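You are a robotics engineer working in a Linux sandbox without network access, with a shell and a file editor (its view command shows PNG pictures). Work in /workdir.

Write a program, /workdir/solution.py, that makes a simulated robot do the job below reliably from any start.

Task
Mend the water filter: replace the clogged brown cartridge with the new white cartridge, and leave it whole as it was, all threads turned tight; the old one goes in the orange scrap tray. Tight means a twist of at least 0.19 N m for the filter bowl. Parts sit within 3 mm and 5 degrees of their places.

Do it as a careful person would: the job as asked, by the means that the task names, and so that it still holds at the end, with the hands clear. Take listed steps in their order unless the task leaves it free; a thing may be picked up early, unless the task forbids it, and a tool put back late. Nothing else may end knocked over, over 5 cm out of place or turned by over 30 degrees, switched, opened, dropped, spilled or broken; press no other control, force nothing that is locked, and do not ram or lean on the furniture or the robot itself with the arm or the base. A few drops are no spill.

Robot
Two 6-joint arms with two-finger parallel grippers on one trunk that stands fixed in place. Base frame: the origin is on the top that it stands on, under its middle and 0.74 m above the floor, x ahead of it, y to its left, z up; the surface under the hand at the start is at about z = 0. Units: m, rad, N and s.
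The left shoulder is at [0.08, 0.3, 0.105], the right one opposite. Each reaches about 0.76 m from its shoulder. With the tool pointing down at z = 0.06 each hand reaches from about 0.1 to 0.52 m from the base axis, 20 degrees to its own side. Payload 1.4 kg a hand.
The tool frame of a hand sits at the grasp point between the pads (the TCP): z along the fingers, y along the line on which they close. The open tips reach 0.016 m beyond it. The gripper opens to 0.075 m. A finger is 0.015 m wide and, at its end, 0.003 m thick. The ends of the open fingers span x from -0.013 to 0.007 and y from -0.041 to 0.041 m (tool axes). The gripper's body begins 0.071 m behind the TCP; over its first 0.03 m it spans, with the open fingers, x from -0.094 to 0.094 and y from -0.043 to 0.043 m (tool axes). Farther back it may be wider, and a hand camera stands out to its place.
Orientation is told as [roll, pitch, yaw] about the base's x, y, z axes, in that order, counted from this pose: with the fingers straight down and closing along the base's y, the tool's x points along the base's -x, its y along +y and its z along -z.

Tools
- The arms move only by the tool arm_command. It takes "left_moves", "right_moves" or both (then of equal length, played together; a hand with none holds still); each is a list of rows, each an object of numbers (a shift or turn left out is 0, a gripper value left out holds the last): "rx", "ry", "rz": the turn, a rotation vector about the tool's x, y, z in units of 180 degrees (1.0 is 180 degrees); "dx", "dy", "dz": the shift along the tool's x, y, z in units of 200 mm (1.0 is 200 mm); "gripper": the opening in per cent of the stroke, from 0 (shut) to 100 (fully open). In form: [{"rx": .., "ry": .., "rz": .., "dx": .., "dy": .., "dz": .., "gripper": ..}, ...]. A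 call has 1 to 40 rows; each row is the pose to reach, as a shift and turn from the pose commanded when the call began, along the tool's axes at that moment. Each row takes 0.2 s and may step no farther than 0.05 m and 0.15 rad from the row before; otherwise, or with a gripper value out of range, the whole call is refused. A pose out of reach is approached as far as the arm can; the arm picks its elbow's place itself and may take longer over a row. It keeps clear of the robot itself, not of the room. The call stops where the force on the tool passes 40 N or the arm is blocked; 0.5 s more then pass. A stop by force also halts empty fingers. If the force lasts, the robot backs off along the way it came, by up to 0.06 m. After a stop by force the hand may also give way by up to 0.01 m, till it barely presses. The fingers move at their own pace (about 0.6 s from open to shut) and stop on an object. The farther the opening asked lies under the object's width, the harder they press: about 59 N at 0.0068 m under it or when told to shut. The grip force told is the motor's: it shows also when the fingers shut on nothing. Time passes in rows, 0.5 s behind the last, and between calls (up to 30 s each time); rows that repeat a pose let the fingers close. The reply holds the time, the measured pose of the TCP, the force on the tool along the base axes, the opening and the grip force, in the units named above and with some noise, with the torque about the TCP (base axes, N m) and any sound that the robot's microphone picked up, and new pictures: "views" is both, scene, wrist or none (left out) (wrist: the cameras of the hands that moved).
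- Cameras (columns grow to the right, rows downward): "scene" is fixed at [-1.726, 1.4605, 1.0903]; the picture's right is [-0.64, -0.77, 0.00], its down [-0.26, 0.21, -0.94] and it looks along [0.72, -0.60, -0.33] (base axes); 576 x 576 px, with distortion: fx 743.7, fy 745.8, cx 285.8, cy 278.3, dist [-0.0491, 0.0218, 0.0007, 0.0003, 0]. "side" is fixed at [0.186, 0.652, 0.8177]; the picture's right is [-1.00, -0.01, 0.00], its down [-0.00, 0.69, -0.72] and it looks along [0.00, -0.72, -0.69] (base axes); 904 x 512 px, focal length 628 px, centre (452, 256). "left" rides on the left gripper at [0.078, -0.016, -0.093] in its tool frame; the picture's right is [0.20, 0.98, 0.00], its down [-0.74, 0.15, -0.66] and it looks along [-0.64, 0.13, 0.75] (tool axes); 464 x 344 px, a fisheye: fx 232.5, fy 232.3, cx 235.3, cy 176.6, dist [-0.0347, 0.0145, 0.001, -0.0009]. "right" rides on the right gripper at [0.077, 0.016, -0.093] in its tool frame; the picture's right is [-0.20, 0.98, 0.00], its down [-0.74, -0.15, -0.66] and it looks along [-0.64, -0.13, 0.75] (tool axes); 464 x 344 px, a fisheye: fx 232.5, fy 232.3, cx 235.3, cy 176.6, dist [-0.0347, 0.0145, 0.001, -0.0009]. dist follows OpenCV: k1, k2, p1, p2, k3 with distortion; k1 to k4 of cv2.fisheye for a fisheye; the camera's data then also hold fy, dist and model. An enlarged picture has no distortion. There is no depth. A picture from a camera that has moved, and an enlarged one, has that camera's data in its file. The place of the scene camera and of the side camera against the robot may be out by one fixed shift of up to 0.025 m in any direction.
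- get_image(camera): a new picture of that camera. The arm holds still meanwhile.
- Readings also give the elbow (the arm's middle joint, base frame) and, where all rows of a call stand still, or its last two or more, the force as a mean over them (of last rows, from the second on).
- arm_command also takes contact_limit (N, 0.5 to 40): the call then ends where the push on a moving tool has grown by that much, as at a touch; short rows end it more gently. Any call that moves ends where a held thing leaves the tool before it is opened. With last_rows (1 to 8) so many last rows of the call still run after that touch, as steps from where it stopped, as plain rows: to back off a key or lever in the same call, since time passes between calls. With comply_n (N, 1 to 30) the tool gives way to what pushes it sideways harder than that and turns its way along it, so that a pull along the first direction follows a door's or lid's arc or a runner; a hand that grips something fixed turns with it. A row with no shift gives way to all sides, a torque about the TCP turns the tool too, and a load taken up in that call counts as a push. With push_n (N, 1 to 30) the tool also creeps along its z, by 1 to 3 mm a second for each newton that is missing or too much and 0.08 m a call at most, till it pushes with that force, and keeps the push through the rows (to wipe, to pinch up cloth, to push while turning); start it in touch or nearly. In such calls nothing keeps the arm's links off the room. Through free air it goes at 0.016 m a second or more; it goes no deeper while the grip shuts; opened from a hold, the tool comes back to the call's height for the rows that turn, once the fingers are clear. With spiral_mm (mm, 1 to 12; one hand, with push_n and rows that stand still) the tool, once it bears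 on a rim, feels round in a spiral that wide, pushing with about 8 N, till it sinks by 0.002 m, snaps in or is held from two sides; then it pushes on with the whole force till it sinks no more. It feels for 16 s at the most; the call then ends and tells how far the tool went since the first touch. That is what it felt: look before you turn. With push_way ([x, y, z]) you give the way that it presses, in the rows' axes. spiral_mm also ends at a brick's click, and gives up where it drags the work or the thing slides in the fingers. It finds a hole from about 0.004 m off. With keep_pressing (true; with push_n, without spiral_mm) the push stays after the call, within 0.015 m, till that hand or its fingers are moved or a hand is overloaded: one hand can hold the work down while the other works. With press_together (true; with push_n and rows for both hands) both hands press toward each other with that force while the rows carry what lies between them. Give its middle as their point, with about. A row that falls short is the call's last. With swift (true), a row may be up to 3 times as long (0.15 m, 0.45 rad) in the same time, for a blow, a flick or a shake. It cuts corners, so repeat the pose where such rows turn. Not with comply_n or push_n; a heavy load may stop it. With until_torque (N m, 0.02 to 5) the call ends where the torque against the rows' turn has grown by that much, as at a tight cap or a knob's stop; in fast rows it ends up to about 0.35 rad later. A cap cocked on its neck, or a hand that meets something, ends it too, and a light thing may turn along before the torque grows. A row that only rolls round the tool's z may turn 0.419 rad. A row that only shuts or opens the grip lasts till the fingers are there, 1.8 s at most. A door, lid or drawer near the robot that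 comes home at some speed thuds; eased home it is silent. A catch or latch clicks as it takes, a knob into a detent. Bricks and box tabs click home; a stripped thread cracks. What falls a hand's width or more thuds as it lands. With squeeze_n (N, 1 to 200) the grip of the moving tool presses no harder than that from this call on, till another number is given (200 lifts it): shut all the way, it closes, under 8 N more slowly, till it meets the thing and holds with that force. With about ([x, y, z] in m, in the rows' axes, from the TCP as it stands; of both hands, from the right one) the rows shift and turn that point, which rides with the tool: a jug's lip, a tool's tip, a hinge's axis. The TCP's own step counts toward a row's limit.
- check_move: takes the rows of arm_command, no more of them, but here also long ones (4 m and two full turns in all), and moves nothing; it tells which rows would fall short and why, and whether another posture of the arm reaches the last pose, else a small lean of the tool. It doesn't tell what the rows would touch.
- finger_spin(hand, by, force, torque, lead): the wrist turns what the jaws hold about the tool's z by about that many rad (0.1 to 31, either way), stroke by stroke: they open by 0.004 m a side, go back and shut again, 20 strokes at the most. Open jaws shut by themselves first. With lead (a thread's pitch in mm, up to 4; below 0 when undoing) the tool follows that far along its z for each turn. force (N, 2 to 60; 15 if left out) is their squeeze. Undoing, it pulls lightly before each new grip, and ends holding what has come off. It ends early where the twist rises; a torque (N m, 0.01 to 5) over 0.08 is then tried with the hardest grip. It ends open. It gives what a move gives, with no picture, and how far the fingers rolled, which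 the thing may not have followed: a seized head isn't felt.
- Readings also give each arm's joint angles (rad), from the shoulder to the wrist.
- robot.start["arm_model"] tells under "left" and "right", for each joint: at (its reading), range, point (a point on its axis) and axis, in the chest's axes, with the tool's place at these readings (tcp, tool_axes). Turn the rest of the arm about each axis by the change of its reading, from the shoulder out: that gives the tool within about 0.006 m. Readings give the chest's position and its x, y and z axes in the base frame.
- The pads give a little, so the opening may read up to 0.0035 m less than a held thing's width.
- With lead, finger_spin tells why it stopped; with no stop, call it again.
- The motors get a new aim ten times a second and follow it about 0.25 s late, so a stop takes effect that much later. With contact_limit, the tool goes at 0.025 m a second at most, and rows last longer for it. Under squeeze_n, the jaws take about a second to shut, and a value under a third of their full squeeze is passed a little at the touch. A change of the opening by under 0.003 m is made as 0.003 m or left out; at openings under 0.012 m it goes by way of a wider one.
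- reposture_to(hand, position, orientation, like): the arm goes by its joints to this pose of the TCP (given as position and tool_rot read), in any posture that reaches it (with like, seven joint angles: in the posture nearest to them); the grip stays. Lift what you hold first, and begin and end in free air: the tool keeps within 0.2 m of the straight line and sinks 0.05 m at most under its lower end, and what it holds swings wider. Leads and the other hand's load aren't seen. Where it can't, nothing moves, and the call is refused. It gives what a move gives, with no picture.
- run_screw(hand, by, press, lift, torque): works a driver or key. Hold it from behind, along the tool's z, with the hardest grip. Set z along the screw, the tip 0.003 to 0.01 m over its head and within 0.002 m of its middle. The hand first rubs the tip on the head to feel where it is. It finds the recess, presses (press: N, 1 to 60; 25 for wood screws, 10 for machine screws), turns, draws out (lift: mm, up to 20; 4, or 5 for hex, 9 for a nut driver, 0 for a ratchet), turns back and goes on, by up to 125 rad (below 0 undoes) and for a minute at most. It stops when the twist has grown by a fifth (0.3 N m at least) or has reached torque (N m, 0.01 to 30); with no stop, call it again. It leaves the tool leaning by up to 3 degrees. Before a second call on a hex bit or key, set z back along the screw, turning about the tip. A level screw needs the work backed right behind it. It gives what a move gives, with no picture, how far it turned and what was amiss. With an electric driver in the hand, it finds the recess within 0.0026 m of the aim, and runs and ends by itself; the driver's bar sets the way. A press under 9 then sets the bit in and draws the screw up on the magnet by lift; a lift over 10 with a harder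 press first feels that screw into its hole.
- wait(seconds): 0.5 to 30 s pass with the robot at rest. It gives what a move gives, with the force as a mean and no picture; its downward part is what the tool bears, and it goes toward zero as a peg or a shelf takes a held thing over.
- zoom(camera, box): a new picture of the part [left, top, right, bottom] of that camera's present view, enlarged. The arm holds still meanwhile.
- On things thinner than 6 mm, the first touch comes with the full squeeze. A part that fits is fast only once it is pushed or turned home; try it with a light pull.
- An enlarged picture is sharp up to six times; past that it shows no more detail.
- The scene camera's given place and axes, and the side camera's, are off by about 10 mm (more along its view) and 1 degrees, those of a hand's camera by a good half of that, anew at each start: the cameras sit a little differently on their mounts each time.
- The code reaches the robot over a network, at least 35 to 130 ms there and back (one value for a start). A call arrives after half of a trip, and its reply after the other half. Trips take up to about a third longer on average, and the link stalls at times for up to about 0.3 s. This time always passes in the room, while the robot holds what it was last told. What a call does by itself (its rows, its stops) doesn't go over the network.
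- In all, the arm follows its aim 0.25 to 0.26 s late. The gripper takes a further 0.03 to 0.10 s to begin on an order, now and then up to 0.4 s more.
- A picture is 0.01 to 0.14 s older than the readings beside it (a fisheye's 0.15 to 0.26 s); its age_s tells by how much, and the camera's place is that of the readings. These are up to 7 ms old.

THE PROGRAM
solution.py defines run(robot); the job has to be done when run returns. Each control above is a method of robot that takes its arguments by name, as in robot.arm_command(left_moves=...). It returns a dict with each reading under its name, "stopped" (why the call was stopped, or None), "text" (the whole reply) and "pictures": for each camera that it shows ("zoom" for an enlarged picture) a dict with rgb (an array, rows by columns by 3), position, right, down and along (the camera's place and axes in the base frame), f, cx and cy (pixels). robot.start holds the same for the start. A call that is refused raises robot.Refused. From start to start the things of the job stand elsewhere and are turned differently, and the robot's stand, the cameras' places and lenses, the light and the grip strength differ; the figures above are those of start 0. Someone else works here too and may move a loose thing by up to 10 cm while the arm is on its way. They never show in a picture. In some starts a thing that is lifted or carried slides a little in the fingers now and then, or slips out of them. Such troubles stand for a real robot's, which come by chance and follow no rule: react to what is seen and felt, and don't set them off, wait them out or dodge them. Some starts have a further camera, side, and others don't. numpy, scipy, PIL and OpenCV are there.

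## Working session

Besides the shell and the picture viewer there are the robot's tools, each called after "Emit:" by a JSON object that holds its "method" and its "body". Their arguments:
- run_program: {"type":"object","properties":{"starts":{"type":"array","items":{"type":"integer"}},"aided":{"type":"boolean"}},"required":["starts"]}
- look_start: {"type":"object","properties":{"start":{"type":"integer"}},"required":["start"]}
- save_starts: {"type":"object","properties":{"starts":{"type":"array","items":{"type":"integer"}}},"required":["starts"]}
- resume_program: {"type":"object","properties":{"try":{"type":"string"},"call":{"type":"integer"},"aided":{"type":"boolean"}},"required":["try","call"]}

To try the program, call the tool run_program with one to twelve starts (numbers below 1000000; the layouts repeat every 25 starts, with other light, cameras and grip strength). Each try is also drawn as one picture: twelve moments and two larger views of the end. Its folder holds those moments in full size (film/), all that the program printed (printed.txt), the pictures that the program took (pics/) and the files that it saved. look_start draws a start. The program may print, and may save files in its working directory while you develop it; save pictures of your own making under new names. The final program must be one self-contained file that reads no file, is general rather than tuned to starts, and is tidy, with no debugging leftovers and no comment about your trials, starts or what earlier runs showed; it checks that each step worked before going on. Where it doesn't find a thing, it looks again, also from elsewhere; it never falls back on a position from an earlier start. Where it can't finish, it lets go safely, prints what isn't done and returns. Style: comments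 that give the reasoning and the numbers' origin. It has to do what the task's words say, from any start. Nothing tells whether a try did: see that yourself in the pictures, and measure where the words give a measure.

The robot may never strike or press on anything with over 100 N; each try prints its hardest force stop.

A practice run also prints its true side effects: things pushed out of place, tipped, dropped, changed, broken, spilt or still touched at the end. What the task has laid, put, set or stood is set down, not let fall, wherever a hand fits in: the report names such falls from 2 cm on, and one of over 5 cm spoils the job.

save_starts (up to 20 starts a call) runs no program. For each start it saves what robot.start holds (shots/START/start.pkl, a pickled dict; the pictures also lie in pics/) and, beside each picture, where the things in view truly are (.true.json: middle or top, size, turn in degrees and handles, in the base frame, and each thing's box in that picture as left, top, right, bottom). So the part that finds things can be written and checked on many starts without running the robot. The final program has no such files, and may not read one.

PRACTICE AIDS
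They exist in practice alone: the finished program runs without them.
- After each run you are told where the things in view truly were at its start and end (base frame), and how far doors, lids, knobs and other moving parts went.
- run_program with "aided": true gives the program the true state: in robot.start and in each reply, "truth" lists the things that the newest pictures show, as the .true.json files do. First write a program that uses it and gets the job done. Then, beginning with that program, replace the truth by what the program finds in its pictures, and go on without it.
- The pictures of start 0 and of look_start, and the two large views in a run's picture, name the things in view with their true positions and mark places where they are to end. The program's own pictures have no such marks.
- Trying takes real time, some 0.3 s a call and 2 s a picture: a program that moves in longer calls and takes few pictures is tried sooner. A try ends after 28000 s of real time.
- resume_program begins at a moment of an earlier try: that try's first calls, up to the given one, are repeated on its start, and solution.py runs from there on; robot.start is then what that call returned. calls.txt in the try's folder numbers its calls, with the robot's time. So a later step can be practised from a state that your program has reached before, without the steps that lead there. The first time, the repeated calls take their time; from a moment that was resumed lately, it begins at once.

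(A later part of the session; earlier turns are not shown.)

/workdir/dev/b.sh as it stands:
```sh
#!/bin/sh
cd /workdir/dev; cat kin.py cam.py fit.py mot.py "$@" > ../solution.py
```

View /workdir/pics/a.png

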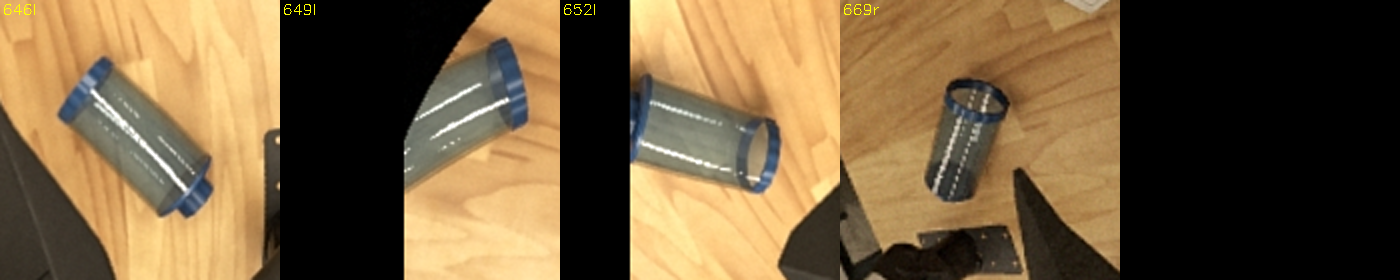

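```bash
cd /workdir; ls; wc -l src/*.py; cat d.sh b.sh; ls runs | tail -5; cat resume.txt
```

```text
b.sh
d.sh
dev
pics
resume.txt
runs
shots
solution.py
src
src_030
src_031
src_035
src_036
src_041
src_043
src_050
src_051
src_055
start0
summ.py
    17 src/audit.py
    95 src/dev0.py
    23 src/e1.py
     4 src/e2.py
    15 src/e3.py
    12 src/e4.py
    25 src/e5.py
     8 src/e6.py
    23 src/e7.py
   170 src/p1.py
   332 src/p2.py
   227 src/p3.py
   155 src/p4.py
   111 src/p5.py
   105 src/p6.py
   291 src/p7.py
   470 src/p8.py
    13 src/probe.py
     2 src/x0.py
     2 src/x1.py
     2 src/x2.py
  2102 total
#!/bin/sh
cd /workdir; ./b.sh p1.py p2.py p3.py p4.py p5.py p6.py p7.py p8.py dev0.py "$@"; python3 -c "import solution"
#!/bin/sh
cd /workdir/src; cat "$@" > ../solution.py
059_start289
059_start290
059_start291
059_start292
060_start292
/workdir/runs/059_start292/state_445.pkl
```

```bash
cd /workdir; cat src/p1.py src/p2.py
```

```text
"""Mend the water filter: swap the clogged brown cartridge for the white one.

From the bottom up the filter is: a base bolted to the table, the brown
cartridge, a mesh, the resin cartridge, a mesh, the carbon cartridge, the green
strainer, and over them all the screwed-on bowl. Each part has a spigot on top
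and a socket below. A cartridge sits loose on its spigot; the meshes and the
strainer are push fits, so each comes up with the cartridge under it.

The arms' readings are a centimetre out, and the spigots allow about 2 mm. So
the readings only steer short moves: before every grasp and every fit the hand's
own camera measures the parts against the fingers and against each other.

Units are m, rad and N. A pose is a pair (position, rotation matrix).
"""
import itertools
from collections import namedtuple

import cv2
import numpy as np
from scipy.sparse.csgraph import dijkstra
from scipy.spatial import ConvexHull
from scipy.spatial.distance import cdist
from scipy.spatial.transform import Rotation


class Trouble(Exception):
    """A step did not work out."""


class Blocked(Trouble):
    """An arm finds no clear way to where it should go."""


# ---------------------------------------------------------------- geometry

UP = np.array([0.0, 0.0, 1.0])
LEVEL = np.eye(3)
DOWN = np.diag([-1.0, 1.0, -1.0])  # the tool's axes with the fingers straight down
DEG = np.pi / 180
norm = np.linalg.norm


def rot(vector):
    vector = np.asarray(vector, float)
    return Rotation.from_rotvec(vector.reshape(-1, 3)).as_matrix().reshape(vector.shape + (3,))


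def rotvec(R):
    return Rotation.from_matrix(R).as_rotvec()


def yawed(angle):
    return rot(np.multiply.outer(angle, UP))


def heading(angle):
    return np.stack([np.cos(angle), np.sin(angle), 0 * angle], -1)


def bearing(vector):
    return np.arctan2(vector[..., 1], vector[..., 0])


def leaning(yaw, tilt):
    """The tool with its fingers tilted from straight down toward the heading yaw."""
    return yawed(yaw) @ rot(np.multiply.outer(tilt, [0, -1, 0])) @ DOWN


def swing(a, b):
    """The shortest rotation vector that turns the unit vector a into b."""
    axis = np.cross(a, b)
    return axis * np.arctan2(norm(axis), a @ b) / (norm(axis) + 1e-12)


def compose(a, b):
    """Pose b, given in the axes of pose a (or of many poses a), in the outer axes."""
    return a[0] + a[1] @ b[0], a[1] @ b[1]


def inverse(a):
    return -a[1].T @ a[0], a[1].T


def shifted(pose, by):
    return pose[0] + by, pose[1]


def backed(pose, distance):
    """The tool drawn back along its fingers."""
    return pose[0] - distance * pose[1][..., 2], pose[1]


def raised(pose, height):
    """A thing moved along its own axis."""
    return backed(pose, -height)


def mated(slot, seat, R):
    """The tool's pose, near the orientation R, that puts slot (in tool axes) on seat, axis to axis."""
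    R = rot(swing(R @ slot[1][:, 2], seat[1][:, 2])) @ R
    return seat[0] - R @ slot[0], R


def arc(pose, axis, angle, step):
    """Poses that swing about the z of the pose axis."""
    turns = rot(np.outer(np.linspace(0, angle, int(abs(angle) / step) + 2), axis[1][:, 2]))
    return list(zip(axis[0] + turns @ (pose[0] - axis[0]), turns @ pose[1]))


def bent(poses, by):
    """The same path, shifted little by little until it ends that much aside."""
    return [shifted(pose, by * share) for pose, share in zip(poses, np.linspace(0, 1, len(poses)))]


def circle(radius, z, n=12):
    return radius * heading(np.arange(n) * 2 * np.pi / n) + z * UP


def between(a, b, n):
    """n poses in even steps from a to b, without a itself."""
    turn = rotvec(b[1] @ a[1].T)
    return [(a[0] + (b[0] - a[0]) * k / n, rot(turn * k / n) @ a[1]) for k in range(1, n + 1)]


# -------------------------------------------------------------- kinematics
# Lengths and joint ranges are those of robot.start["arm_model"].

UPPER_ARM, FOREARM, ELBOW_KINK = 0.264, 0.2522, 0.2403
SHOULDER_OUT, SHOULDER_UP, WRIST_LINK = 0.02, 0.105, 0.074
WRIST = np.array([-0.044, 0.0, -0.167])  # where the last two axes cross, in tool axes
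JOINT_LOW = np.array([-2.58, -1.53, 0.04, -1.53, -1.53, -2.05])
JOINT_HIGH = np.array([2.58, 2.05, 3.05, 1.53, 1.53, 2.05])


def solve_arm(foot, p, R):
    """Joint angles for tool poses, how far they are inside their ranges, and the arm's corners."""
    wrist = p + R @ WRIST
    azimuth = bearing(wrist - foot)
    out, across = heading(azimuth), heading(azimuth + np.pi / 2)
    x, z = R[..., 0], R[..., 2]
    pitch = np.arctan2((z * out).sum(-1), z[..., 2]) % (2 * np.pi)
    side = np.arcsin(np.clip((z * across).sum(-1), -1, 1))
    link = np.sin(pitch)[..., None] * out + np.cos(pitch)[..., None] * UP
    back = np.cross(across, link)
    roll = np.arctan2((np.cross(back, x) * z).sum(-1), (back * x).sum(-1))
    shoulder, knuckle = foot + SHOULDER_OUT * out + SHOULDER_UP * UP, wrist - WRIST_LINK * link
    span = knuckle - shoulder
    length = norm(span, axis=-1)
    bend = np.arccos(np.clip((length**2 - UPPER_ARM**2 - FOREARM**2) / (2 * UPPER_ARM * FOREARM), -1, 1))
    lift = np.arctan2((span * out).sum(-1), span[..., 2]) - np.arctan2(
        FOREARM * np.sin(bend), UPPER_ARM + FOREARM * np.cos(bend))
    q = np.stack([azimuth, lift, bend + ELBOW_KINK, pitch - lift - bend - ELBOW_KINK, side, roll], -1)
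    # A stretched elbow or a wrist over the foot's axis needs wide swings for small steps.
    room = np.minimum.reduce([np.minimum(q - JOINT_LOW, JOINT_HIGH - q).min(-1), 5 * (0.515 - length),
                              10 * (((wrist - foot) * out).sum(-1) - 0.05)])
    elbow = shoulder + UPPER_ARM * (np.sin(lift)[..., None] * out + np.cos(lift)[..., None] * UP)
    return q, room, (shoulder, elbow, knuckle, wrist, back)


def tool_at(foot, q):
    """The tool's poses at these joint angles."""
    azimuth, lift, bend, wrist_pitch, side, roll = np.moveaxis(q, -1, 0)[..., None]
    out, across = heading(azimuth[..., 0]), heading(azimuth[..., 0] + np.pi / 2)
    upper, fore, link = (np.sin(angle) * out + np.cos(angle) * UP
                         for angle in (lift, lift + bend - ELBOW_KINK, lift + bend + wrist_pitch))
    wrist = foot + SHOULDER_OUT * out + SHOULDER_UP * UP + UPPER_ARM * upper + FOREARM * fore + WRIST_LINK * link
    z, back = np.cos(side) * link + np.sin(side) * across, np.cross(across, link)
    x = np.cos(roll) * back + np.sin(roll) * np.cross(z, back)
    R = np.stack([x, np.cross(z, x), z], -1)
    return wrist - R @ WRIST, R


# --------------------------------------------------------------- obstacles
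# An obstacle is a function that gives each point's distance from it.

def post(centre, radius, top):
    def distance(X):
        out, over = norm(X[..., :2] - centre[:2], axis=-1) - radius, X[..., 2] - top
        return np.hypot(np.maximum(out, 0), np.maximum(over, 0)) + np.minimum(np.maximum(out, over), 0)
    return distance


def convex(pose, faces):
    """A body bounded by faces (normal, offset) in its own axes."""
    normals = np.array([n for n, _ in faces], float)
    offsets = np.array([d for _, d in faces])
    return lambda X: ((X - pose[0]) @ pose[1] @ normals.T - offsets).max(-1)


def block(pose, half_x, half_y, top):
    def distance(X):
        local = (X - pose[0]) @ pose[1]
        beyond = np.concatenate([abs(local[..., :2]), local[..., 2:]], -1) - [half_x, half_y, top]
        return norm(np.maximum(beyond, 0), axis=-1) + np.minimum(beyond.max(-1), 0)
    return distance


def rod(a, b, radius):
    def distance(X):
        along = ((X - a) * (b - a)).sum(-1) / ((b - a)**2).sum(-1)
        return norm(X - a - np.clip(along, 0, 1)[..., None] * (b - a), axis=-1) - radius
    return distance


def balls(centres, radii):
    return lambda X: (cdist(X.reshape(-1, 3), centres) - radii).min(-1).reshape(X.shape[:-1])


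def fixtures():
    """The table and the robot's own mast, which leans back from a round foot at the origin."""
    return {"table": lambda X: X[..., 2],
            "mast foot": post(np.zeros(3), 0.04, 0.085),
            "mast": rod(np.array([0.01, 0, 0.06]), np.array([-0.145, 0, 0.6]), 0.021)}


def unseen(foot):
    """What has to be reckoned with before the first look, on either side, around an arm's foot.

    From 0.2 out, things may stand that are as tall as the leaflet. And where the robot
    stands across a corner of the table, the wall passes as near behind the foot, at 45 degrees.
    """
    def distance(X):
        x, y = X[..., 0] - foot[0], abs(X[..., 1]) - abs(foot[1])
        return np.minimum(np.maximum(X[..., 2] - 0.27, 0.2 - np.hypot(x, y)), 0.2 + (x - y) / np.sqrt(2))
    return distance


# The hand as balls (x, y, z, radius) in tool axes, sized from pictures of it and from
# the robot's description. A finger's y counts from its inner face.
FINGER_BALLS = np.array([[1, 2, 10, 7], [-6, 4, -8, 12], [-22, 6, -24, 12], [0, 10, -32, 14],
                         [-42, 12, -46, 17], [-2, 15, -55, 18], [-70, 12, -66, 15]]) / 1000
PALM_BALLS = np.array([[x, y, -89, 18] for x in (-78, -44, -10) for y in (-32, 0, 32)]
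                      + [[-44, 0, -125, 36], [30, 0, -100, 12], [55, 0, -100, 12]]) / 1000
CAMERA_BALL = np.array([0.087, 0.018, -0.11, 0.02])  # on the right hand; mirrored on the left


# -------------------------------------------------------------------- arms

FULL_OPENING = 0.075
OUT_OF_REACH = "out of reach"  # the robot's words for a row that fell short
DRAG = np.array([0.13, 0.16, 0.13, 0.5, 0.45, 0.5]) * DEG  # two thirds of the lag that friction gives each joint
LEVER = np.array([0.3, 0.3, 0.3, 0.24, 0.17, 0.12])  # about how far the hand moves per radian of each joint


def camera_pose(picture):
    axes = np.transpose([picture[name] for name in ("right", "down", "along")])
    return np.array(picture["position"], float), Rotation.from_matrix(axes).as_matrix()


class Arm:
    """One arm: its readings, its shape, and moves that check their own outcome."""

    def __init__(self, robot, side, room):
        self.robot, self.side, self.room = robot, side, room
        self.mirror = np.array([1, 1 if side == "right" else -1, 1])
        self.foot = np.array(robot.start["arm_model"][side]["point"][0]) * [1, 1, 0]
        self.base = block((self.foot, LEVEL), 0.032, 0.105, 0.056)  # as check_move has it
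        self.other = None
        self.held = None  # the pile in the fingers, with its pose in tool axes
        self.hold = self.stance = None  # how it was taken, and how it seemed to lean as it stood
        self.way_out = None  # where to draw back to while the hand is at work on something
        self.rest = self.look_pose(-30, 0, 0.3)  # with the elbow over the foot, out of the other hand's way
        self.failed = []  # joint angles at which something went wrong
        self.table_tint = None
        self.note(robot.start)
        # The camera's pose in tool axes, as the robot gives it and as measured.
        self.given_camera = self.camera = compose(inverse(self.pose), camera_pose(robot.start["pictures"][side]))
        self.aim = self.pose  # the commanded pose; the soft joints rest a few mm off it

    def note(self, reply):
        def read(name):
            return np.array(reply[f"{self.side}_{name}"], float)
        self.pose = read("position"), Rotation.from_euler("xyz", read("tool_rot")).as_matrix() @ DOWN
        self.force, self.torque, self.gap = read("ft_force"), read("torque"), float(read("finger_gap"))

    def misses(self, pile):
        """Whether the fingers have shut too far to be holding a pile."""
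        return self.gap < 2 * pile.reach - 0.012

    def shed(self, part):
        """Notes that this part, the lowest of the load, is gone."""
        self.held = Pile(self.held.parts[1:], raised(self.held.pose, part.height))
        self.hold = Hold(self.hold.height - part.height, self.hold.tilt)

    def underside(self):
        """The pose, in tool axes, of the side on which the load is set down: the one that faces from the palm."""
        return self.held.pose if self.held.pose[1][2, 2] < 0 else compose(self.held.pose, UPSIDE_DOWN)

    def slide(self):
        """How far the load has slid down since it was taken."""
        p, R = self.underside()
        return (PINCH - p) @ R[:, 2] - self.hold.height

    def azimuth(self, point):
        return bearing(point - self.foot)

    def body(self, p, R, opening=None):
        """Balls that cover the arm at these poses: 13 for the links, then palm, fingers and load.

        With an opening, the hand is taken to be empty and that far open.
        """
        _, room, (shoulder, elbow, knuckle, wrist, back) = solve_arm(self.foot, p, R)
        links = [shoulder + (elbow - shoulder) * t for t in np.linspace(0, 1, 6)]
        links += [elbow + (knuckle - elbow) * t for t in np.linspace(0.2, 1, 5)] + [wrist, wrist - 0.06 * back]
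        radii = [0.05] + [0.035] * 4 + [0.045] + [0.03] * 4 + [0.04, 0.036, 0.036]
        finger = FINGER_BALLS + [0, (opening or self.gap) / 2, 0, 0]
        hand = np.vstack([PALM_BALLS, CAMERA_BALL * [*self.mirror, 1], finger, finger * [1, -1, 1, 1]]
                         + ([self.held.balls()] if self.held and not opening else []))
        centres = p[..., None, :] + hand[:, :3] @ np.swapaxes(R, -1, -2)
        return np.concatenate([np.stack(links, -2), centres], -2), np.r_[radii, hand[:, 3]], room

    def clearance(self, p, R, target=None, opening=None):
        """Least distance from anything at each pose; the end of a joint's range counts as near.

        With a target, the poses are those of some later work on it: the hand may meet
        it, the fingers may come near the table, and the other arm will be at rest.
        """
        centres, radii, room = self.body(p, R, opening)
        hand, fingers = 13, 14 + len(PALM_BALLS)
        other = self.other.body(*self.other.rest, FULL_OPENING) if target else self.other.body(*self.other.pose)
        other[1][5] = 0.09  # the robot's own guard keeps this far from an elbow
        obstacles = {**self.room, "arm": balls(*other[:2]), "its base": self.other.base}
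        least = 0.15 * (room - 0.03)
        for key, distance in obstacles.items():
            part = slice(1, hand if key is target else fingers if target and key == "table" else None)
            least = np.minimum(least, (distance(centres[..., part, :]) - radii[part]).min(-1))
        for own in (self.base, rod(centres[..., :1, :], centres[..., 5:6, :], 0.036)):
            least = np.minimum(least, (own(centres[..., hand:, :]) - radii[hand:]).min(-1))
        return least

    def look_pose(self, inward, roll, reach=0.26):
        """A pose high over everything: the leaflet is 0.265 m tall, and z = 0.33 needs this much tilt."""
        azimuth, roll = np.array([inward, roll]) * self.mirror[1] * DEG
        return self.foot + reach * heading(azimuth) + 0.33 * UP, leaning(azimuth, 52 * DEG) @ yawed(roll)

    def rows(self, poses, gripper=None):
        rows, last = [], np.zeros(3)
        for pose in poses:
            shift, turn = compose(inverse(self.aim), pose)
            turn = rotvec(turn)
            # Past half a turn the vector has to go on growing, or the wrist would go back the other way.
            long_way = turn * (1 - 2 * np.pi / (norm(turn) + 1e-9))
            last = min(turn, long_way, key=lambda v: norm(v - last) + 1e-6 * norm(v))
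            row = dict(zip(("dx", "dy", "dz", "rx", "ry", "rz"), np.r_[shift / 0.2, last / np.pi].tolist()))
            rows.append(row if gripper is None else dict(row, gripper=gripper))
        return rows

    def play(self, poses, gripper=None, **options):
        return play({self: poses}, gripper, **options)

    def reaches(self, poses):
        """Asks the robot, whose guard knows its shape better. The first rows may lead out of a tight spot."""
        picks = np.unique(np.linspace(min(2, len(poses) - 1), len(poses) - 1, 40).astype(int))
        reply = self.robot.check_move(**{self.side + "_moves": self.rows([poses[k] for k in picks])})
        return "every row is in reach" in reply["text"]

    def line(self, pose, step=0.02, start=None):
        start = start or self.aim
        size = max(norm(pose[0] - start[0]), 0.2 * norm(rotvec(pose[1] @ start[1].T)))
        return between(start, pose, max(1, int(np.ceil(size / step))))

    def joints(self, pose):
        return solve_arm(self.foot, *pose)[0]

    def nudge(self, pose, step=0.01):
        """A short move in free air that allows for friction, so that the reading ends on pose.

        Any lag beyond friction's comes from a load or from a stop. Counting the aim anew leaves it in place.
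        """
        now, goal = self.joints(self.pose), self.joints(pose)
        lag = np.clip(self.joints(self.aim) - now, -1.5 * DRAG, 1.5 * DRAG)
        self.aim = tool_at(self.foot, now + lag)
        lead = np.clip(lag + 3 * (goal - now), np.minimum(lag, -DRAG), np.maximum(lag, DRAG))
        aim = tool_at(self.foot, goal + lead)
        return self.play(self.line(aim, step) + [aim])

    def glide(self, pose, step=0.01):
        """Like nudge, where a stop means that something is in the way."""
        stopped = self.nudge(pose, step)
        if stopped:
            raise Trouble(f"the {self.side} hand was stopped: {stopped}")

    def back_out(self):
        """Draws back from the work, as far as the joints allow."""
        way_out, self.way_out = self.way_out, None
        stopped = self.nudge(way_out)
        if stopped and stopped != OUT_OF_REACH:
            raise Trouble(f"the {self.side} hand was stopped as it drew back: {stopped}")

    def grip(self, opening, squeeze=200):
        self.play([self.aim], float(np.clip(opening / FULL_OPENING, 0, 1) * 100), squeeze_n=squeeze)

    def lean(self, R):
        """How far the load leans with the tool at these orientations."""
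        return np.arccos(abs(R[..., 2, :] @ self.held.pose[1][:, 2]).clip(0, 1)) if self.held else 0

    def route(self, goal, margin, steepest, seed):
        """Poses from here to goal, along a roadmap of straight moves of the joints that favours open space."""
        rng, count = np.random.default_rng(seed), 500 * (seed + 1)
        ends = np.array([self.joints(self.aim), self.joints(goal)])
        azimuth = rng.uniform(ends[:, 0].min() - 0.5, ends[:, 0].max() + 0.5, count)
        p = self.foot + rng.uniform(0.14, 0.38, (count, 1)) * heading(azimuth) + rng.uniform(0.1, 0.38, (count, 1)) * UP
        yaw = azimuth + rng.normal(0, 0.8, count)
        if steepest < 30 * DEG:
            R = yawed(yaw - bearing(goal[1][:, 1]) + np.pi / 2) @ goal[1]
        else:
            R = leaning(yaw, rng.uniform(0, 90 * DEG, count)) @ yawed(rng.normal(0, 0.6, count))
        free = (self.clearance(p, R) > 0.025) & (self.lean(R) < steepest)
        spread = solve_arm(self.foot, p, R)[0][free][:60 * (seed + 1)]
        near = np.repeat(ends, 80, 0) + rng.normal(size=(160, 6)) * rng.uniform(0.05, 0.3, (160, 1))

        def clearance(q):
            p, R = tool_at(self.foot, q)
            return np.where(self.lean(R) < steepest, self.clearance(p, R), -1)

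        def toll(clear):
            return 1 + (np.maximum(0.05 - clear, 0) / 0.012)**2

        near = near[np.argsort(-clearance(near).reshape(2, 80))[:, :12] + [[0], [80]]].reshape(-1, 6)
        nodes = np.vstack([ends, near, spread])
        least = min(margin, clearance(ends).min() - 0.002)
        length = norm((nodes[:, None] - nodes) * LEVER, axis=-1) + 1e-6
        cost, checked = length + 0.03, set()  # what a move costs at least, until it has been checked
        while True:
            total, previous = dijkstra(np.where(np.isfinite(cost), cost, 0), indices=1, return_predecessors=True)
            if not np.isfinite(total[0]):
                return None
            chain = [0]
            while chain[-1] != 1:
                chain.append(previous[chain[-1]])
            unchecked = [move for move in zip(chain, chain[1:]) if move not in checked]
            if not unchecked:
                break
            for i, j in unchecked:
                clear = clearance(np.linspace(nodes[i], nodes[j], int(length[i, j] / 0.015) + 2))
                cost[i, j] = cost[j, i] = (0.03 + length[i, j] * toll(clear).mean()) if clear.min() > least else np.inf
                checked |= {(i, j), (j, i)}
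        q = np.vstack([np.linspace(nodes[i], nodes[j], int(length[i, j] / 0.004) + 2)[1:]
                       for i, j in zip(chain, chain[1:])])
        poses = [self.aim]
        for pose in zip(*tool_at(self.foot, q)):
            if len(self.line(pose, 0.022, poses[-1])) > 1:
                poses.append(pose)
        return poses[1:] + self.line(goal, 0.022, poses[-1])

    def travel(self, goal):
        """Takes a way that leaves room for the readings' error and keeps a load level, if there is one."""
        level = max(self.lean(self.aim[1]), self.lean(goal[1])) + 15 * DEG if self.held else np.pi
        steep = level if self.held and CARBON in self.held.parts else np.pi  # it stands loose on its mesh
        for seed, (margin, steepest) in enumerate([(0.024, level), (0.012, level), (0.012, steep), (0.012, steep)]):
            poses = self.route(goal, margin, steepest, seed)
            if poses and self.reaches(poses):
                stopped = self.play(poses + [goal])
                if stopped:
                    raise Trouble(f"the {self.side} arm was stopped on its way: {stopped}")
                return
        self.failed.append(self.joints(goal))
        raise Blocked(f"the {self.side} arm finds no clear way")


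def play(moves, gripper=None, **options):
    """Plays lists of poses on one or both arms. Returns why the robot stopped or fell short, or None."""
    count, robot = max(len(poses) for poses in moves.values()), next(iter(moves)).robot
    for first in range(0, count, 40):
        picks = range(first, min(first + 40, count))
        parts = {arm: [poses[min(k, len(poses) - 1)] for k in picks] for arm, poses in moves.items()}
        reply = robot.arm_command(**{arm.side + "_moves": arm.rows(poses, gripper) for arm, poses in parts.items()},
                                  **options)
        stopped = reply["stopped"] or (OUT_OF_REACH if OUT_OF_REACH in reply["text"] else None)
        for arm, poses in parts.items():
            arm.note(reply)
            arm.other.note(reply)
            arm.aim = arm.pose if stopped else poses[-1]
        if stopped:
            return stopped
    return None


def pull(ways):
    """Each arm pulls its own way. Returns how far they have drawn apart."""
    starts = {arm: arm.pose[0] for arm in ways}
    play({arm: [shifted(arm.aim, way * by) for by in np.linspace(0.002, 0.03, 15)] for arm, way in ways.items()})
    play({arm: [arm.pose] for arm in ways})  # only with the strain off do the readings tell the distance
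    return sum((arm.pose[0] - starts[arm]) @ way for arm, way in ways.items())


def rise(arm):
    """Poses from the start up to looking height, before anything is known of the table.

    The hand tilts late, unless its reach asks for it sooner, and its camera keeps over one
    spot. So it sweeps little space that it didn't fill at the start.
    """
    p, R = arm.aim
    azimuth, camera = arm.azimuth(p), CAMERA_BALL[:3] * [1, 0, 1]
    poses, spot = [arm.aim], p + R @ camera
    for z in np.linspace(p[2], 0.33, 16)[1:]:
        tilts = np.linspace(np.interp(z, [0.17, 0.33], [0, 50]), 60, 40) * DEG
        turned = rot(-np.outer(tilts, heading(azimuth + np.pi / 2))) @ R
        places = (spot - turned @ camera) * [1, 1, 0] + z * UP
        k = np.argmax(solve_arm(arm.foot, places, turned)[1] > 0.06)
        poses += arm.line((places[k], turned[k]), 0.025, poses[-1])
    return poses[1:]
```

```bash
cd /workdir; cat src/p3.py src/p4.py
```

```text
# ------------------------------------------------------------------ shapes

class Shape:
    """The outline of a thing about its own z axis.

    Drums and open tubes (radius, bottom, top) hide what is behind them. Rings (radius, z), the
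    two flanks of walls (radius, bottom, top) and straight lines (from, to) show as edges. So do
    the sides (from, to, height) of a plate: by their foot if they face the eye, else by their top.
    """

    def __init__(self, drums=(), rings=(), walls=(), lines=(), tubes=(), sides=()):
        self.drums, self.rings, self.walls = list(drums), list(rings), list(walls)
        self.lines, self.tubes, self.sides = list(lines), list(tubes), list(sides)

    def __add__(self, other):
        return Shape(**{kind: items + vars(other)[kind] for kind, items in vars(self).items()})

    def raised(self, by):
        drums, walls, tubes = ([(radius, bottom + by, top + by) for radius, bottom, top in items]
                               for items in (self.drums, self.walls, self.tubes))
        return Shape(drums, [(radius, z + by) for radius, z in self.rings], walls,
                     [(a + by * UP, b + by * UP) for a, b in self.lines], tubes,
                     [(a + by * UP, b + by * UP, height) for a, b, height in self.sides])

    def edges(self, eye, step):
        """Points about step apart on the edges that show from eye, and the edges' directions there."""
        points, tangents, lines = [], [], list(self.lines)
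        for radius, z in self.rings:
            ring = circle(radius, z, int(2 * np.pi * radius / step) + 6)
            points.append(ring)
            tangents.append(np.cross(UP, ring) / radius)
        for radius, bottom, top in self.walls:
            flank = np.arccos(min(radius / norm(eye[:2]), 1))
            for side in radius * heading(bearing(eye) + np.array([flank, -flank])):
                lines.append((side + bottom * UP, side + top * UP))
        for a, b, height in self.sides:
            lines.append(np.array([a, b]) + height * UP * (np.cross(b - a, UP) @ (eye - a) < 0))
        for a, b in lines:
            n = int(norm(b - a) / step) + 1
            points.append(a + np.outer((np.arange(n) + 0.5) / n, b - a))
            tangents.append(np.tile((b - a) / norm(b - a), (n, 1)))
        points, tangents = np.vstack(points), np.vstack(tangents)
        shown = ~self.hides(points, eye)
        return points[shown], tangents[shown]

    def hides(self, points, eye):
        way, hidden = eye - points + 1e-9, np.zeros(len(points), bool)
        a, b, c = ((u[:, :2] * v[:, :2]).sum(1) for u, v in ((way, way), (points, way), (points, points)))
        for k, (radius, bottom, top) in enumerate(self.drums + self.tubes):  # each shrunk, not to hide its own edges
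            root = np.sqrt(np.maximum(b * b - a * (c - (radius - 2e-4)**2), 0))
            near, far = (-root - b) / a, (root - b) / a
            caps = np.sort([(z - points[:, 2]) / way[:, 2] for z in (bottom + 1e-4, top - 1e-4)], 0).clip(0, 1)
            through = (k >= len(self.drums)) & (near < caps[0]) & (caps[1] < far)
            hidden |= (np.minimum(far, caps[1]) > np.maximum(near, caps[0])) & ~through
        return hidden


def drum(radius, bottom, top):
    return Shape([(radius, bottom, top)], [(radius, bottom), (radius, top)], [(radius, bottom, top)])


def polygon(corners, closed=True):
    corners = np.array(corners, float)
    return Shape(lines=list(zip(corners, np.roll(corners, -1, 0)))[:None if closed else -1])


def rectangle(half_x, half_y, z):
    return np.array([[half_x, half_y, z], [-half_x, half_y, z], [-half_x, -half_y, z], [half_x, -half_y, z]])


# The right hand at full opening (x, y, z in mm, tool axes; the left is its mirror image), measured
# from its camera's pictures: the finger edges that always show, and the corners of a finger and the palm.
FINGER_EDGES = np.array([
    [(5, 37.7, 16), (-3, 37.3, 14.5)], [(5, -38.3, 15.6), (-3, -37.6, 14.3)],
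    [(-5.1, 36.9, 13), (-44.9, 39, -36.1)], [(-5, -37.2, 13), (-45.1, -38.1, -36)],
    [(5.9, 40.3, 15), (8.2, 43.9, -11.9)], [(6.2, -40.7, 15), (8, -43.5, -12)],
    [(7.5, 45, -14), (-4.9, 68, -41.5)], [(7.3, -44.9, -14), (-3, -69.7, -40.7)]]) / 1000
FINGER_CORNERS = np.array([(7, 36.5, 17), (-4, 36.5, 16), (7, 42, 17), (-57, 37.5, -48), (15, 37.5, -66),
                           (-4, 71, -41), (-12, 74, -50), (8, 62, -70), (-60, 58, -70)]) / 1000
PALM_CORNERS = np.array(list(itertools.product((-96, 8), (-62, 62), (-68, -110)))) / 1000


# ------------------------------------------------------------------- views

Sight = namedtuple("Sight", "pose match length")  # match: the share of the edges, that long in all, that fit


def evidence(*sights):
    """The length of edge that fits beyond chance, which gives a match of 0.45. Rival readings of a picture go by it."""
    return sum((sight.match - 0.45) * sight.length for sight in sights)


class View:
    """A hand camera's picture, placed by the arm's readings and the camera's measured mount."""

    def __init__(self, arm, picture):
        self.arm, self.rgb = arm, picture["rgb"]
        self.tool = compose(camera_pose(picture), inverse(arm.given_camera))
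        self.eye, self.axes = compose(self.tool, arm.camera)
        self.focal = np.array([picture["f"], picture.get("fy", picture["f"])])
        self.centre, self.lens = np.array([picture["cx"], picture["cy"]]), np.r_[1, picture["dist"][:4]]
        finger = FINGER_CORNERS - [0, (FULL_OPENING - arm.gap) / 2, 0]
        self.hand = [ConvexHull(corners).equations for corners in (finger, finger * [1, -1, 1], PALM_CORNERS)]
        self.screens = []  # (shape, pose) of whatever else stands in the way
        # Logarithms make edges and colours the same in light and shade. Colour edges count double.
        logs = np.log(self.rgb.astype(np.float32) + 25)
        self.soft = cv2.GaussianBlur(2 * logs - logs.mean(2, keepdims=True), (0, 0), 0.8)

    def project(self, X):
        local = (X - self.eye) @ self.axes
        off = norm(local[..., :2], axis=-1) + 1e-12
        angle = np.arctan2(off, local[..., 2])
        bent = angle * np.polyval(self.lens[::-1], np.minimum(angle**2, 2.5))
        return local[..., :2] * (bent / off)[..., None] * self.focal + self.centre

    def shows(self, X):
        """Which points are inside the picture, whose corners past 1.09 rad are black, and not hidden."""
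        pixels = self.project(X)
        shown = ((pixels > 4) & (pixels < np.array(self.rgb.shape[1::-1]) - 5)).all(-1)
        shown &= norm((pixels - self.centre) / self.focal, axis=-1) < 1.07
        eye, local = ((Y - self.tool[0]) @ self.tool[1] for Y in (self.eye, X))
        for faces in self.hand:  # with a margin, or its strong edges would be taken for a faint one beside them
            rate = (local - eye) @ faces[:, :3].T
            crossing = (0.0015 - faces[:, :3] @ eye - faces[:, 3]) / (rate + 1e-12)
            shown &= np.where(rate < 0, crossing, 0).max(-1) > np.where(rate < 0, np.inf, crossing).min(-1)
        for shape, (p, R) in self.screens:
            shown &= ~shape.hides((X - p) @ R, (self.eye - p) @ R)
        return shown

    def outline(self, shape, pose, pivot, step):
        """The shape's edges in the picture: pixels, normals, weights, and how they answer to its motion."""
        p, R = pose
        points, tangents = shape.edges((self.eye - p) @ R, step)
        X = p + points @ R.T
        shown = self.shows(X)
        X, tangents = X[shown], tangents[shown] @ R.T
        pixels = self.project(X)
        slopes = np.stack([(self.project(X + 1e-4 * axis) - pixels) / 1e-4 for axis in LEVEL], 2)
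        along = np.einsum("nij,nj->ni", slopes, tangents)
        normals = along[:, ::-1] * [1, -1] / norm(along, axis=1)[:, None]
        across = np.einsum("ni,nij->nj", normals, slopes)
        weights = norm(along, axis=1) / norm(across, axis=1)  # an edge seen end-on counts for little
        return pixels, normals, weights, np.hstack([across, np.cross(X - p - R @ pivot, across)])

    def contrast(self, pixels, normals, reach):
        """Edge strength across each point, out to reach pixels either way."""
        lines = pixels[:, None] + np.arange(-reach - 1, reach + 2)[:, None] * normals[:, None]
        total = 0
        for aside in (-2.5, -0.8, 0.8, 2.5):  # averaging along the edge mutes grain and speckle
            at = (lines + aside * (normals[:, ::-1] * [1, -1])[:, None]).astype(np.float32)
            total = total + cv2.remap(self.soft, at, None, cv2.INTER_LINEAR, borderMode=cv2.BORDER_REPLICATE)
        return norm(total[:, 2:] - total[:, :-2], axis=2) / 8

    def fit(self, shape, pose, spread, pivot=np.zeros(3), step=0.003):
        """Lays the shape on the picture's edges.

        The columns of spread are the likely errors of pose: a shift of pivot and a turn about it.
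        """
        rng, moved, size = np.random.default_rng(0), np.zeros(spread.shape[1]), spread.shape[1]
        for stage, scale in enumerate((1, 0.3, 0, 0, 0, 0)):
            pixels, normals, weights, slopes = self.outline(shape, pose, pivot, step if scale else step / 2)
            if len(pixels) < 15:
                return Sight(pose, 0.0, 0.0)
            slopes, each = slopes @ spread, np.arange(len(pixels))
            if scale:  # a random search over the whole spread, on edges that are blurred less and less
                scatter = scale * np.sqrt((slopes**2).sum(1).mean())
                reach = int(3.2 * scatter) + 5
                edges = self.contrast(pixels, normals, reach)
                edges /= edges + 0.05
                trials = rng.normal(size=(4000, size)) * scale
                for turn in range(7):
                    blur = max(1, scatter / 6 * 0.6**turn)
                    ridge = cv2.GaussianBlur(edges, (0, 1), blur) - cv2.GaussianBlur(edges, (0, 1), 3 * blur + 2)
                    ridge = np.pad(ridge / (ridge.std() + 1e-9), ((0, 0), (1, 1)))
                    at = np.rint(trials @ slopes.T).astype(int).clip(-reach - 1, reach + 1) + reach + 1
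                    score = ridge[each, at] @ weights / weights.sum() - 0.015 * ((trials + moved)**2).sum(1)
                    best = trials[np.argsort(-score)[:40]]
                    jitter = rng.normal(size=(1000, size)) * rng.uniform(0.08, 0.4, (1000, 1)) * scale * 0.65**turn
                    trials = np.vstack([best, np.repeat(best, 25, 0) + jitter])
                change = best[0]
            else:  # then least squares on the nearest edge, with strays weighted down
                reach = max(3, 7 - stage)
                edges, steps = self.contrast(pixels, normals, reach), np.arange(-reach, reach + 1)
                k = np.argmax(edges * np.exp(-0.5 * (steps / reach)**2), 1).clip(1, 2 * reach - 1)
                before, peak, after = (edges[each, k + d] for d in (-1, 0, 1))
                found = (peak >= np.maximum(before, after)) * weights * peak**2 / (peak**2 + 0.03**2)
                offsets = steps[k] + (0.5 * (before - after) / np.minimum(before - 2 * peak + after, -1e-6)).clip(-1, 1)
                change = np.zeros(size)
                for _ in range(5):
                    weighted = slopes.T * found / (1 + (offsets - slopes @ change)**2)**2 / 4
                    change = np.linalg.solve(weighted @ slopes + np.eye(size), weighted @ offsets - moved)
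            moved, motion = moved + change, spread @ change
            R = rot(motion[3:]) @ pose[1]
            pose = pose[0] + motion[:3] + (pose[1] - R) @ pivot, R
        match = found @ (abs(offsets - slopes @ change) < 1.2) / weights.sum()
        return Sight(pose, float(match), float(weights.sum() * step / 2))

    def fit_widely(self, shape, pose, spread, pivot):
        """Drums also fit, less well, about 0.02 from their place. So a middling match is tried from all round."""
        sights = [self.fit(shape, pose, spread, pivot)]
        if sights[0].match < 0.7:
            sights += [self.fit(shape, shifted(pose, by), spread, pivot) for by in 0.018 * np.vstack([LEVEL, -LEVEL])]
        return max(sights, key=evidence)


def likely(shift, turn, axes=LEVEL):
    """A spread for View.fit from standard errors along and about the given axes."""
    return np.kron(np.eye(2), axes) * np.r_[np.broadcast_to(shift, 3), np.broadcast_to(turn, 3)]


def first_sight(view, thing):
    """Fits a thing near its noted place. The readings lean by 2 to 6 degrees about the hand."""
    hand = compose(inverse(thing.pose), view.tool)[0]
    return view.fit_widely(thing.shape(), thing.pose, likely([0.012, 0.012, 0.007], [0.06, 0.06, 0.04]), hand)


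def measure_mount(arm, picture):
    """The camera sits 5 to 20 mm and about 0.6 degrees off its given place; its own fingers show which way."""
    view = View(arm, picture)
    view.hand = []
    fingers = Shape(lines=FINGER_EDGES * arm.mirror)
    near, wider = (view.fit(fingers, view.tool, likely(shift, 0.01), arm.camera[0], 0.002) for shift in (0.005, 0.013))
    seen = wider if wider.match > near.match + 0.06 else near
    if seen.match > 0.75:
        arm.camera = compose(inverse(seen.pose), (view.eye, view.axes))


# ------------------------------------------------------------------ things
# Sizes are measured from pictures. A thing's z starts at its underside.
# Each thing has a shape for View.fit, a pattern of (colour, points, weight) for scan,
# and a body for the arms to keep clear of.

Part = namedtuple("Part", "name radius height colour")
BASE = Part("base", 0.04, 0.042, "blue")
BROWN = Part("brown cartridge", 0.026, 0.025, "orange")
WHITE = Part("white cartridge", 0.026, 0.025, "white")
LOWER_MESH = Part("lower mesh", 0.0275, 0.01, "grey")
RESIN = Part("resin cartridge", 0.026, 0.025, "orange")
UPPER_MESH = Part("upper mesh", 0.0275, 0.01, "grey")
CARBON = Part("carbon cartridge", 0.026, 0.025, "grey")
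STRAINER = Part("strainer", 0.0275, 0.0105, "green")
BOWL = Part("bowl", 0.034, 0.1455, "blue")
UPPER_PARTS = [RESIN, UPPER_MESH, CARBON, STRAINER]
CLOGGED = [BASE, BROWN, LOWER_MESH, *UPPER_PARTS, BOWL]
MENDED = [BASE, WHITE, LOWER_MESH, *UPPER_PARTS, BOWL]

SPIGOT = 0.007  # its height; it is 0.016 wide, with a 0.002 chamfer
BOWL_SEAT = 0.0345  # the tight bowl's rim over the table
BOWL_CAP = 0.1275  # the cap's top over the rim; the eight-sided knob stands on it
KNOB = 0.034  # across its flats
PITCH, THREAD = 0.002, 0.006  # the thread's pitch and length


def outline_of(part):
    if part is BASE:
        neck = Shape([(0.029, 0.0315, 0.0397)], [(0.0292, 0.0397)])
        plate = Shape(sides=[(a, b, 0.0052) for a, b in polygon(rectangle(0.0847, 0.0546, 0)).lines])
        return plate + drum(0.0398, 0.0064, 0.0315) + neck
    if part is BOWL:  # clear between its blue collar and cap
        return Shape([(0.0335, 0, 0.012), (0.034, 0.1228, BOWL_CAP - 0.002), (0.017, BOWL_CAP, part.height)],
                     [(0.0306, 0.0117), (0.034, 0.1228), (0.0315, BOWL_CAP), (0.0176, part.height)],
                     [(0.0333, 0.012, 0.1228), (0.0176, BOWL_CAP, part.height)])
    return drum(part.radius, 0, part.height)


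def border(half_x, half_y, z):
    corners = rectangle(half_x, half_y, z)
    return np.linspace(corners, np.roll(corners, -1, 0), 4, endpoint=False).reshape(-1, 3)


class Pile:
    """Parts that stand on one another: on the base, on the table or in a hand."""
    step = 0.003
    loose = THREAD  # how far a bowl on the base still has to be screwed down

    def __init__(self, parts, pose=None):
        self.parts, self.pose = list(parts), pose

    name = property(lambda self: "filter" if BASE in self.parts else self.parts[0].name)
    least_match = property(lambda self: 0.45 if BASE in self.parts else 0.5)  # the base's edges are blue on blue
    turns = property(lambda self: np.arange(0, 180 if BASE in self.parts else 1, 15) * DEG)
    reach = property(lambda self: 0.085 if BASE in self.parts else max(part.radius for part in self.parts))
    top = property(lambda self: self.level(self.parts[-1]) + self.parts[-1].height)
    pivot = property(lambda self: self.top / 2 * UP)

    def level(self, part):
        if part is BOWL:
            return BOWL_SEAT + self.loose if BASE in self.parts else 0.0
        return sum(below.height for below in self.parts[:self.parts.index(part)])

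    def foot_of(self, part):
        return self.pose[0] + self.level(part) * UP

    def shape(self):
        shape = sum((outline_of(part).raised(self.level(part)) for part in self.parts), Shape())
        if self.parts == [WHITE]:  # the shade round its foot makes it look this wide
            shape = drum(0.0265, 0, WHITE.height)
        if BOWL not in self.parts:
            return shape + Shape([(0.008, 0, 0.006)], [(0.004, SPIGOT)], [(0.008, 0, 0.005)]).raised(self.top)
        if BASE not in self.parts:
            return shape + Shape(rings=[(0.0335, 0)], walls=[(0.0335, 0, 0.012)])
        inside = Shape([(0.0275, BASE.height, 0.147)])  # seen through the bowl, its edges are too faint
        return outline_of(BASE) + outline_of(BOWL).raised(self.level(BOWL)) + inside

    def screen(self):
        """What the pile hides when it is held. The bowl is clear but for its collar and its cap."""
        if BOWL in self.parts:
            return Shape([(0.035, 0.12, BOWL_CAP)], tubes=[(0.0345, -0.001, 0.013), (0.0295, -0.001, 0.013)])
        return Shape([(self.reach, 0, self.top)])

    def pattern(self):
        lid = self.parts[-1]
        top = circle(0.024, self.top - 0.02) if lid is BOWL else circle(0.017, self.top)
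        if BASE in self.parts:
            return [(lid.colour, top, 0.4), ("blue", circle(0.032, 0.03), 0.2),
                    ("wood", border(0.07, 0.04, 0.006), -0.2), ("wood", border(0.1, 0.068, 0), 0.2)]
        return [(lid.colour, top, 0.6), ("wood", circle(self.reach + 0.017, min(self.top / 2, 0.012), 16), 0.4)]

    def body(self):
        centre = self.pose[0]
        pieces = [post(centre, 0.034, self.top - 0.018), post(centre, 0.018, self.top)] if BOWL in self.parts else [
            post(centre, 0.028, self.top), post(centre, 0.008, self.top + SPIGOT)]
        if BASE in self.parts:  # with its two pipe stubs and its plate
            pieces += [post(centre, 0.04, 0.034), block(self.pose, 0.067, 0.012, 0.032),
                       block(self.pose, 0.085, 0.055, 0.008)]
        return lambda X: np.minimum.reduce([piece(X) for piece in pieces])

    def balls(self):
        """The pile as an arm's load."""
        levels = np.linspace(0.005, self.top - 0.003, int(self.top / 0.035) + 2)
        centres = np.vstack([circle(self.reach - 0.006, z, 8) for z in levels])
        return np.c_[self.pose[0] + centres @ self.pose[1].T, np.full(len(centres), 0.009)]


def wall_behind(base, leaflet):
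    """The base is bolted square to the table, 0.45 from its edge on the leaflet's side; there the wall rises.

    It is taken to be 0.02 nearer, since the base's turn is only known to a few degrees.
    """
    back = base[1][:, 1] * np.sign((leaflet[0] - base[0]) @ base[1][:, 1])
    return lambda X: 0.43 - (X - base[0]) @ back


class Tray:
    name, parts, pose, step, least_match = "scrap tray", (), None, 0.003, 0.7
    turns, reach, floor, top = np.arange(0, 180, 10) * DEG, 0.08, 0.004, 0.028
    pivot = top * UP

    def shape(self):
        return polygon(rectangle(0.065, 0.055, self.top))

    def pattern(self):
        inside = np.vstack([border(0.056, 0.046, self.top), circle(0.025, self.top, 6)])
        return [("orange", inside, 0.6), ("orange", border(0.076, 0.066, self.top), -0.4)]

    def body(self):
        return block(self.pose, 0.065, 0.055, self.top)


class Leaflet:
    """The instructions, a leaning board that is only in the way."""
    name, pose, step, least_match = "leaflet", None, 0.008, 0.75
    turns, pivot, reach = np.arange(0, 360, 8) * DEG, 0.1 * UP, 0.09
    corners = np.array([[-0.21, 0.028, 0.265], [-0.21, -0.097, 0], [0.21, -0.097, 0], [0.21, 0.028, 0.265]])

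    def shape(self):
        return polygon(self.corners, closed=False)  # its top edge is lost against the wall

    def pattern(self):
        sides = np.linspace(self.corners[1:3], self.corners[::3], 9)[1:8:2] * [0.9, 1, 1]
        face = np.linspace(sides[:, 0], sides[:, 1], 9).reshape(-1, 3).round(4)
        before, beside = np.linspace([-0.2, -0.115, 0], [0.2, -0.115, 0], 9), rectangle(0.235, 0.015, 0) - [0, 0.085, 0]
        return [("print", face, 0.6), ("wood", np.vstack([before, beside]), 0.4)]

    def body(self):
        """A wedge, grown by 0.015 since it is only seen from afar."""
        front = np.array([0, -0.265, 0.125]) / 0.293
        back = np.array([0, 0.265, 0.069]) / 0.274
        faces = [(front, 0.088), (back, 0.094), ((1, 0, 0), 0.21), ((-1, 0, 0), 0.21), (UP, 0.265), ((0, -1, 0), 0.097)]
        return convex(self.pose, [(normal, offset + 0.015) for normal, offset in faces])
```

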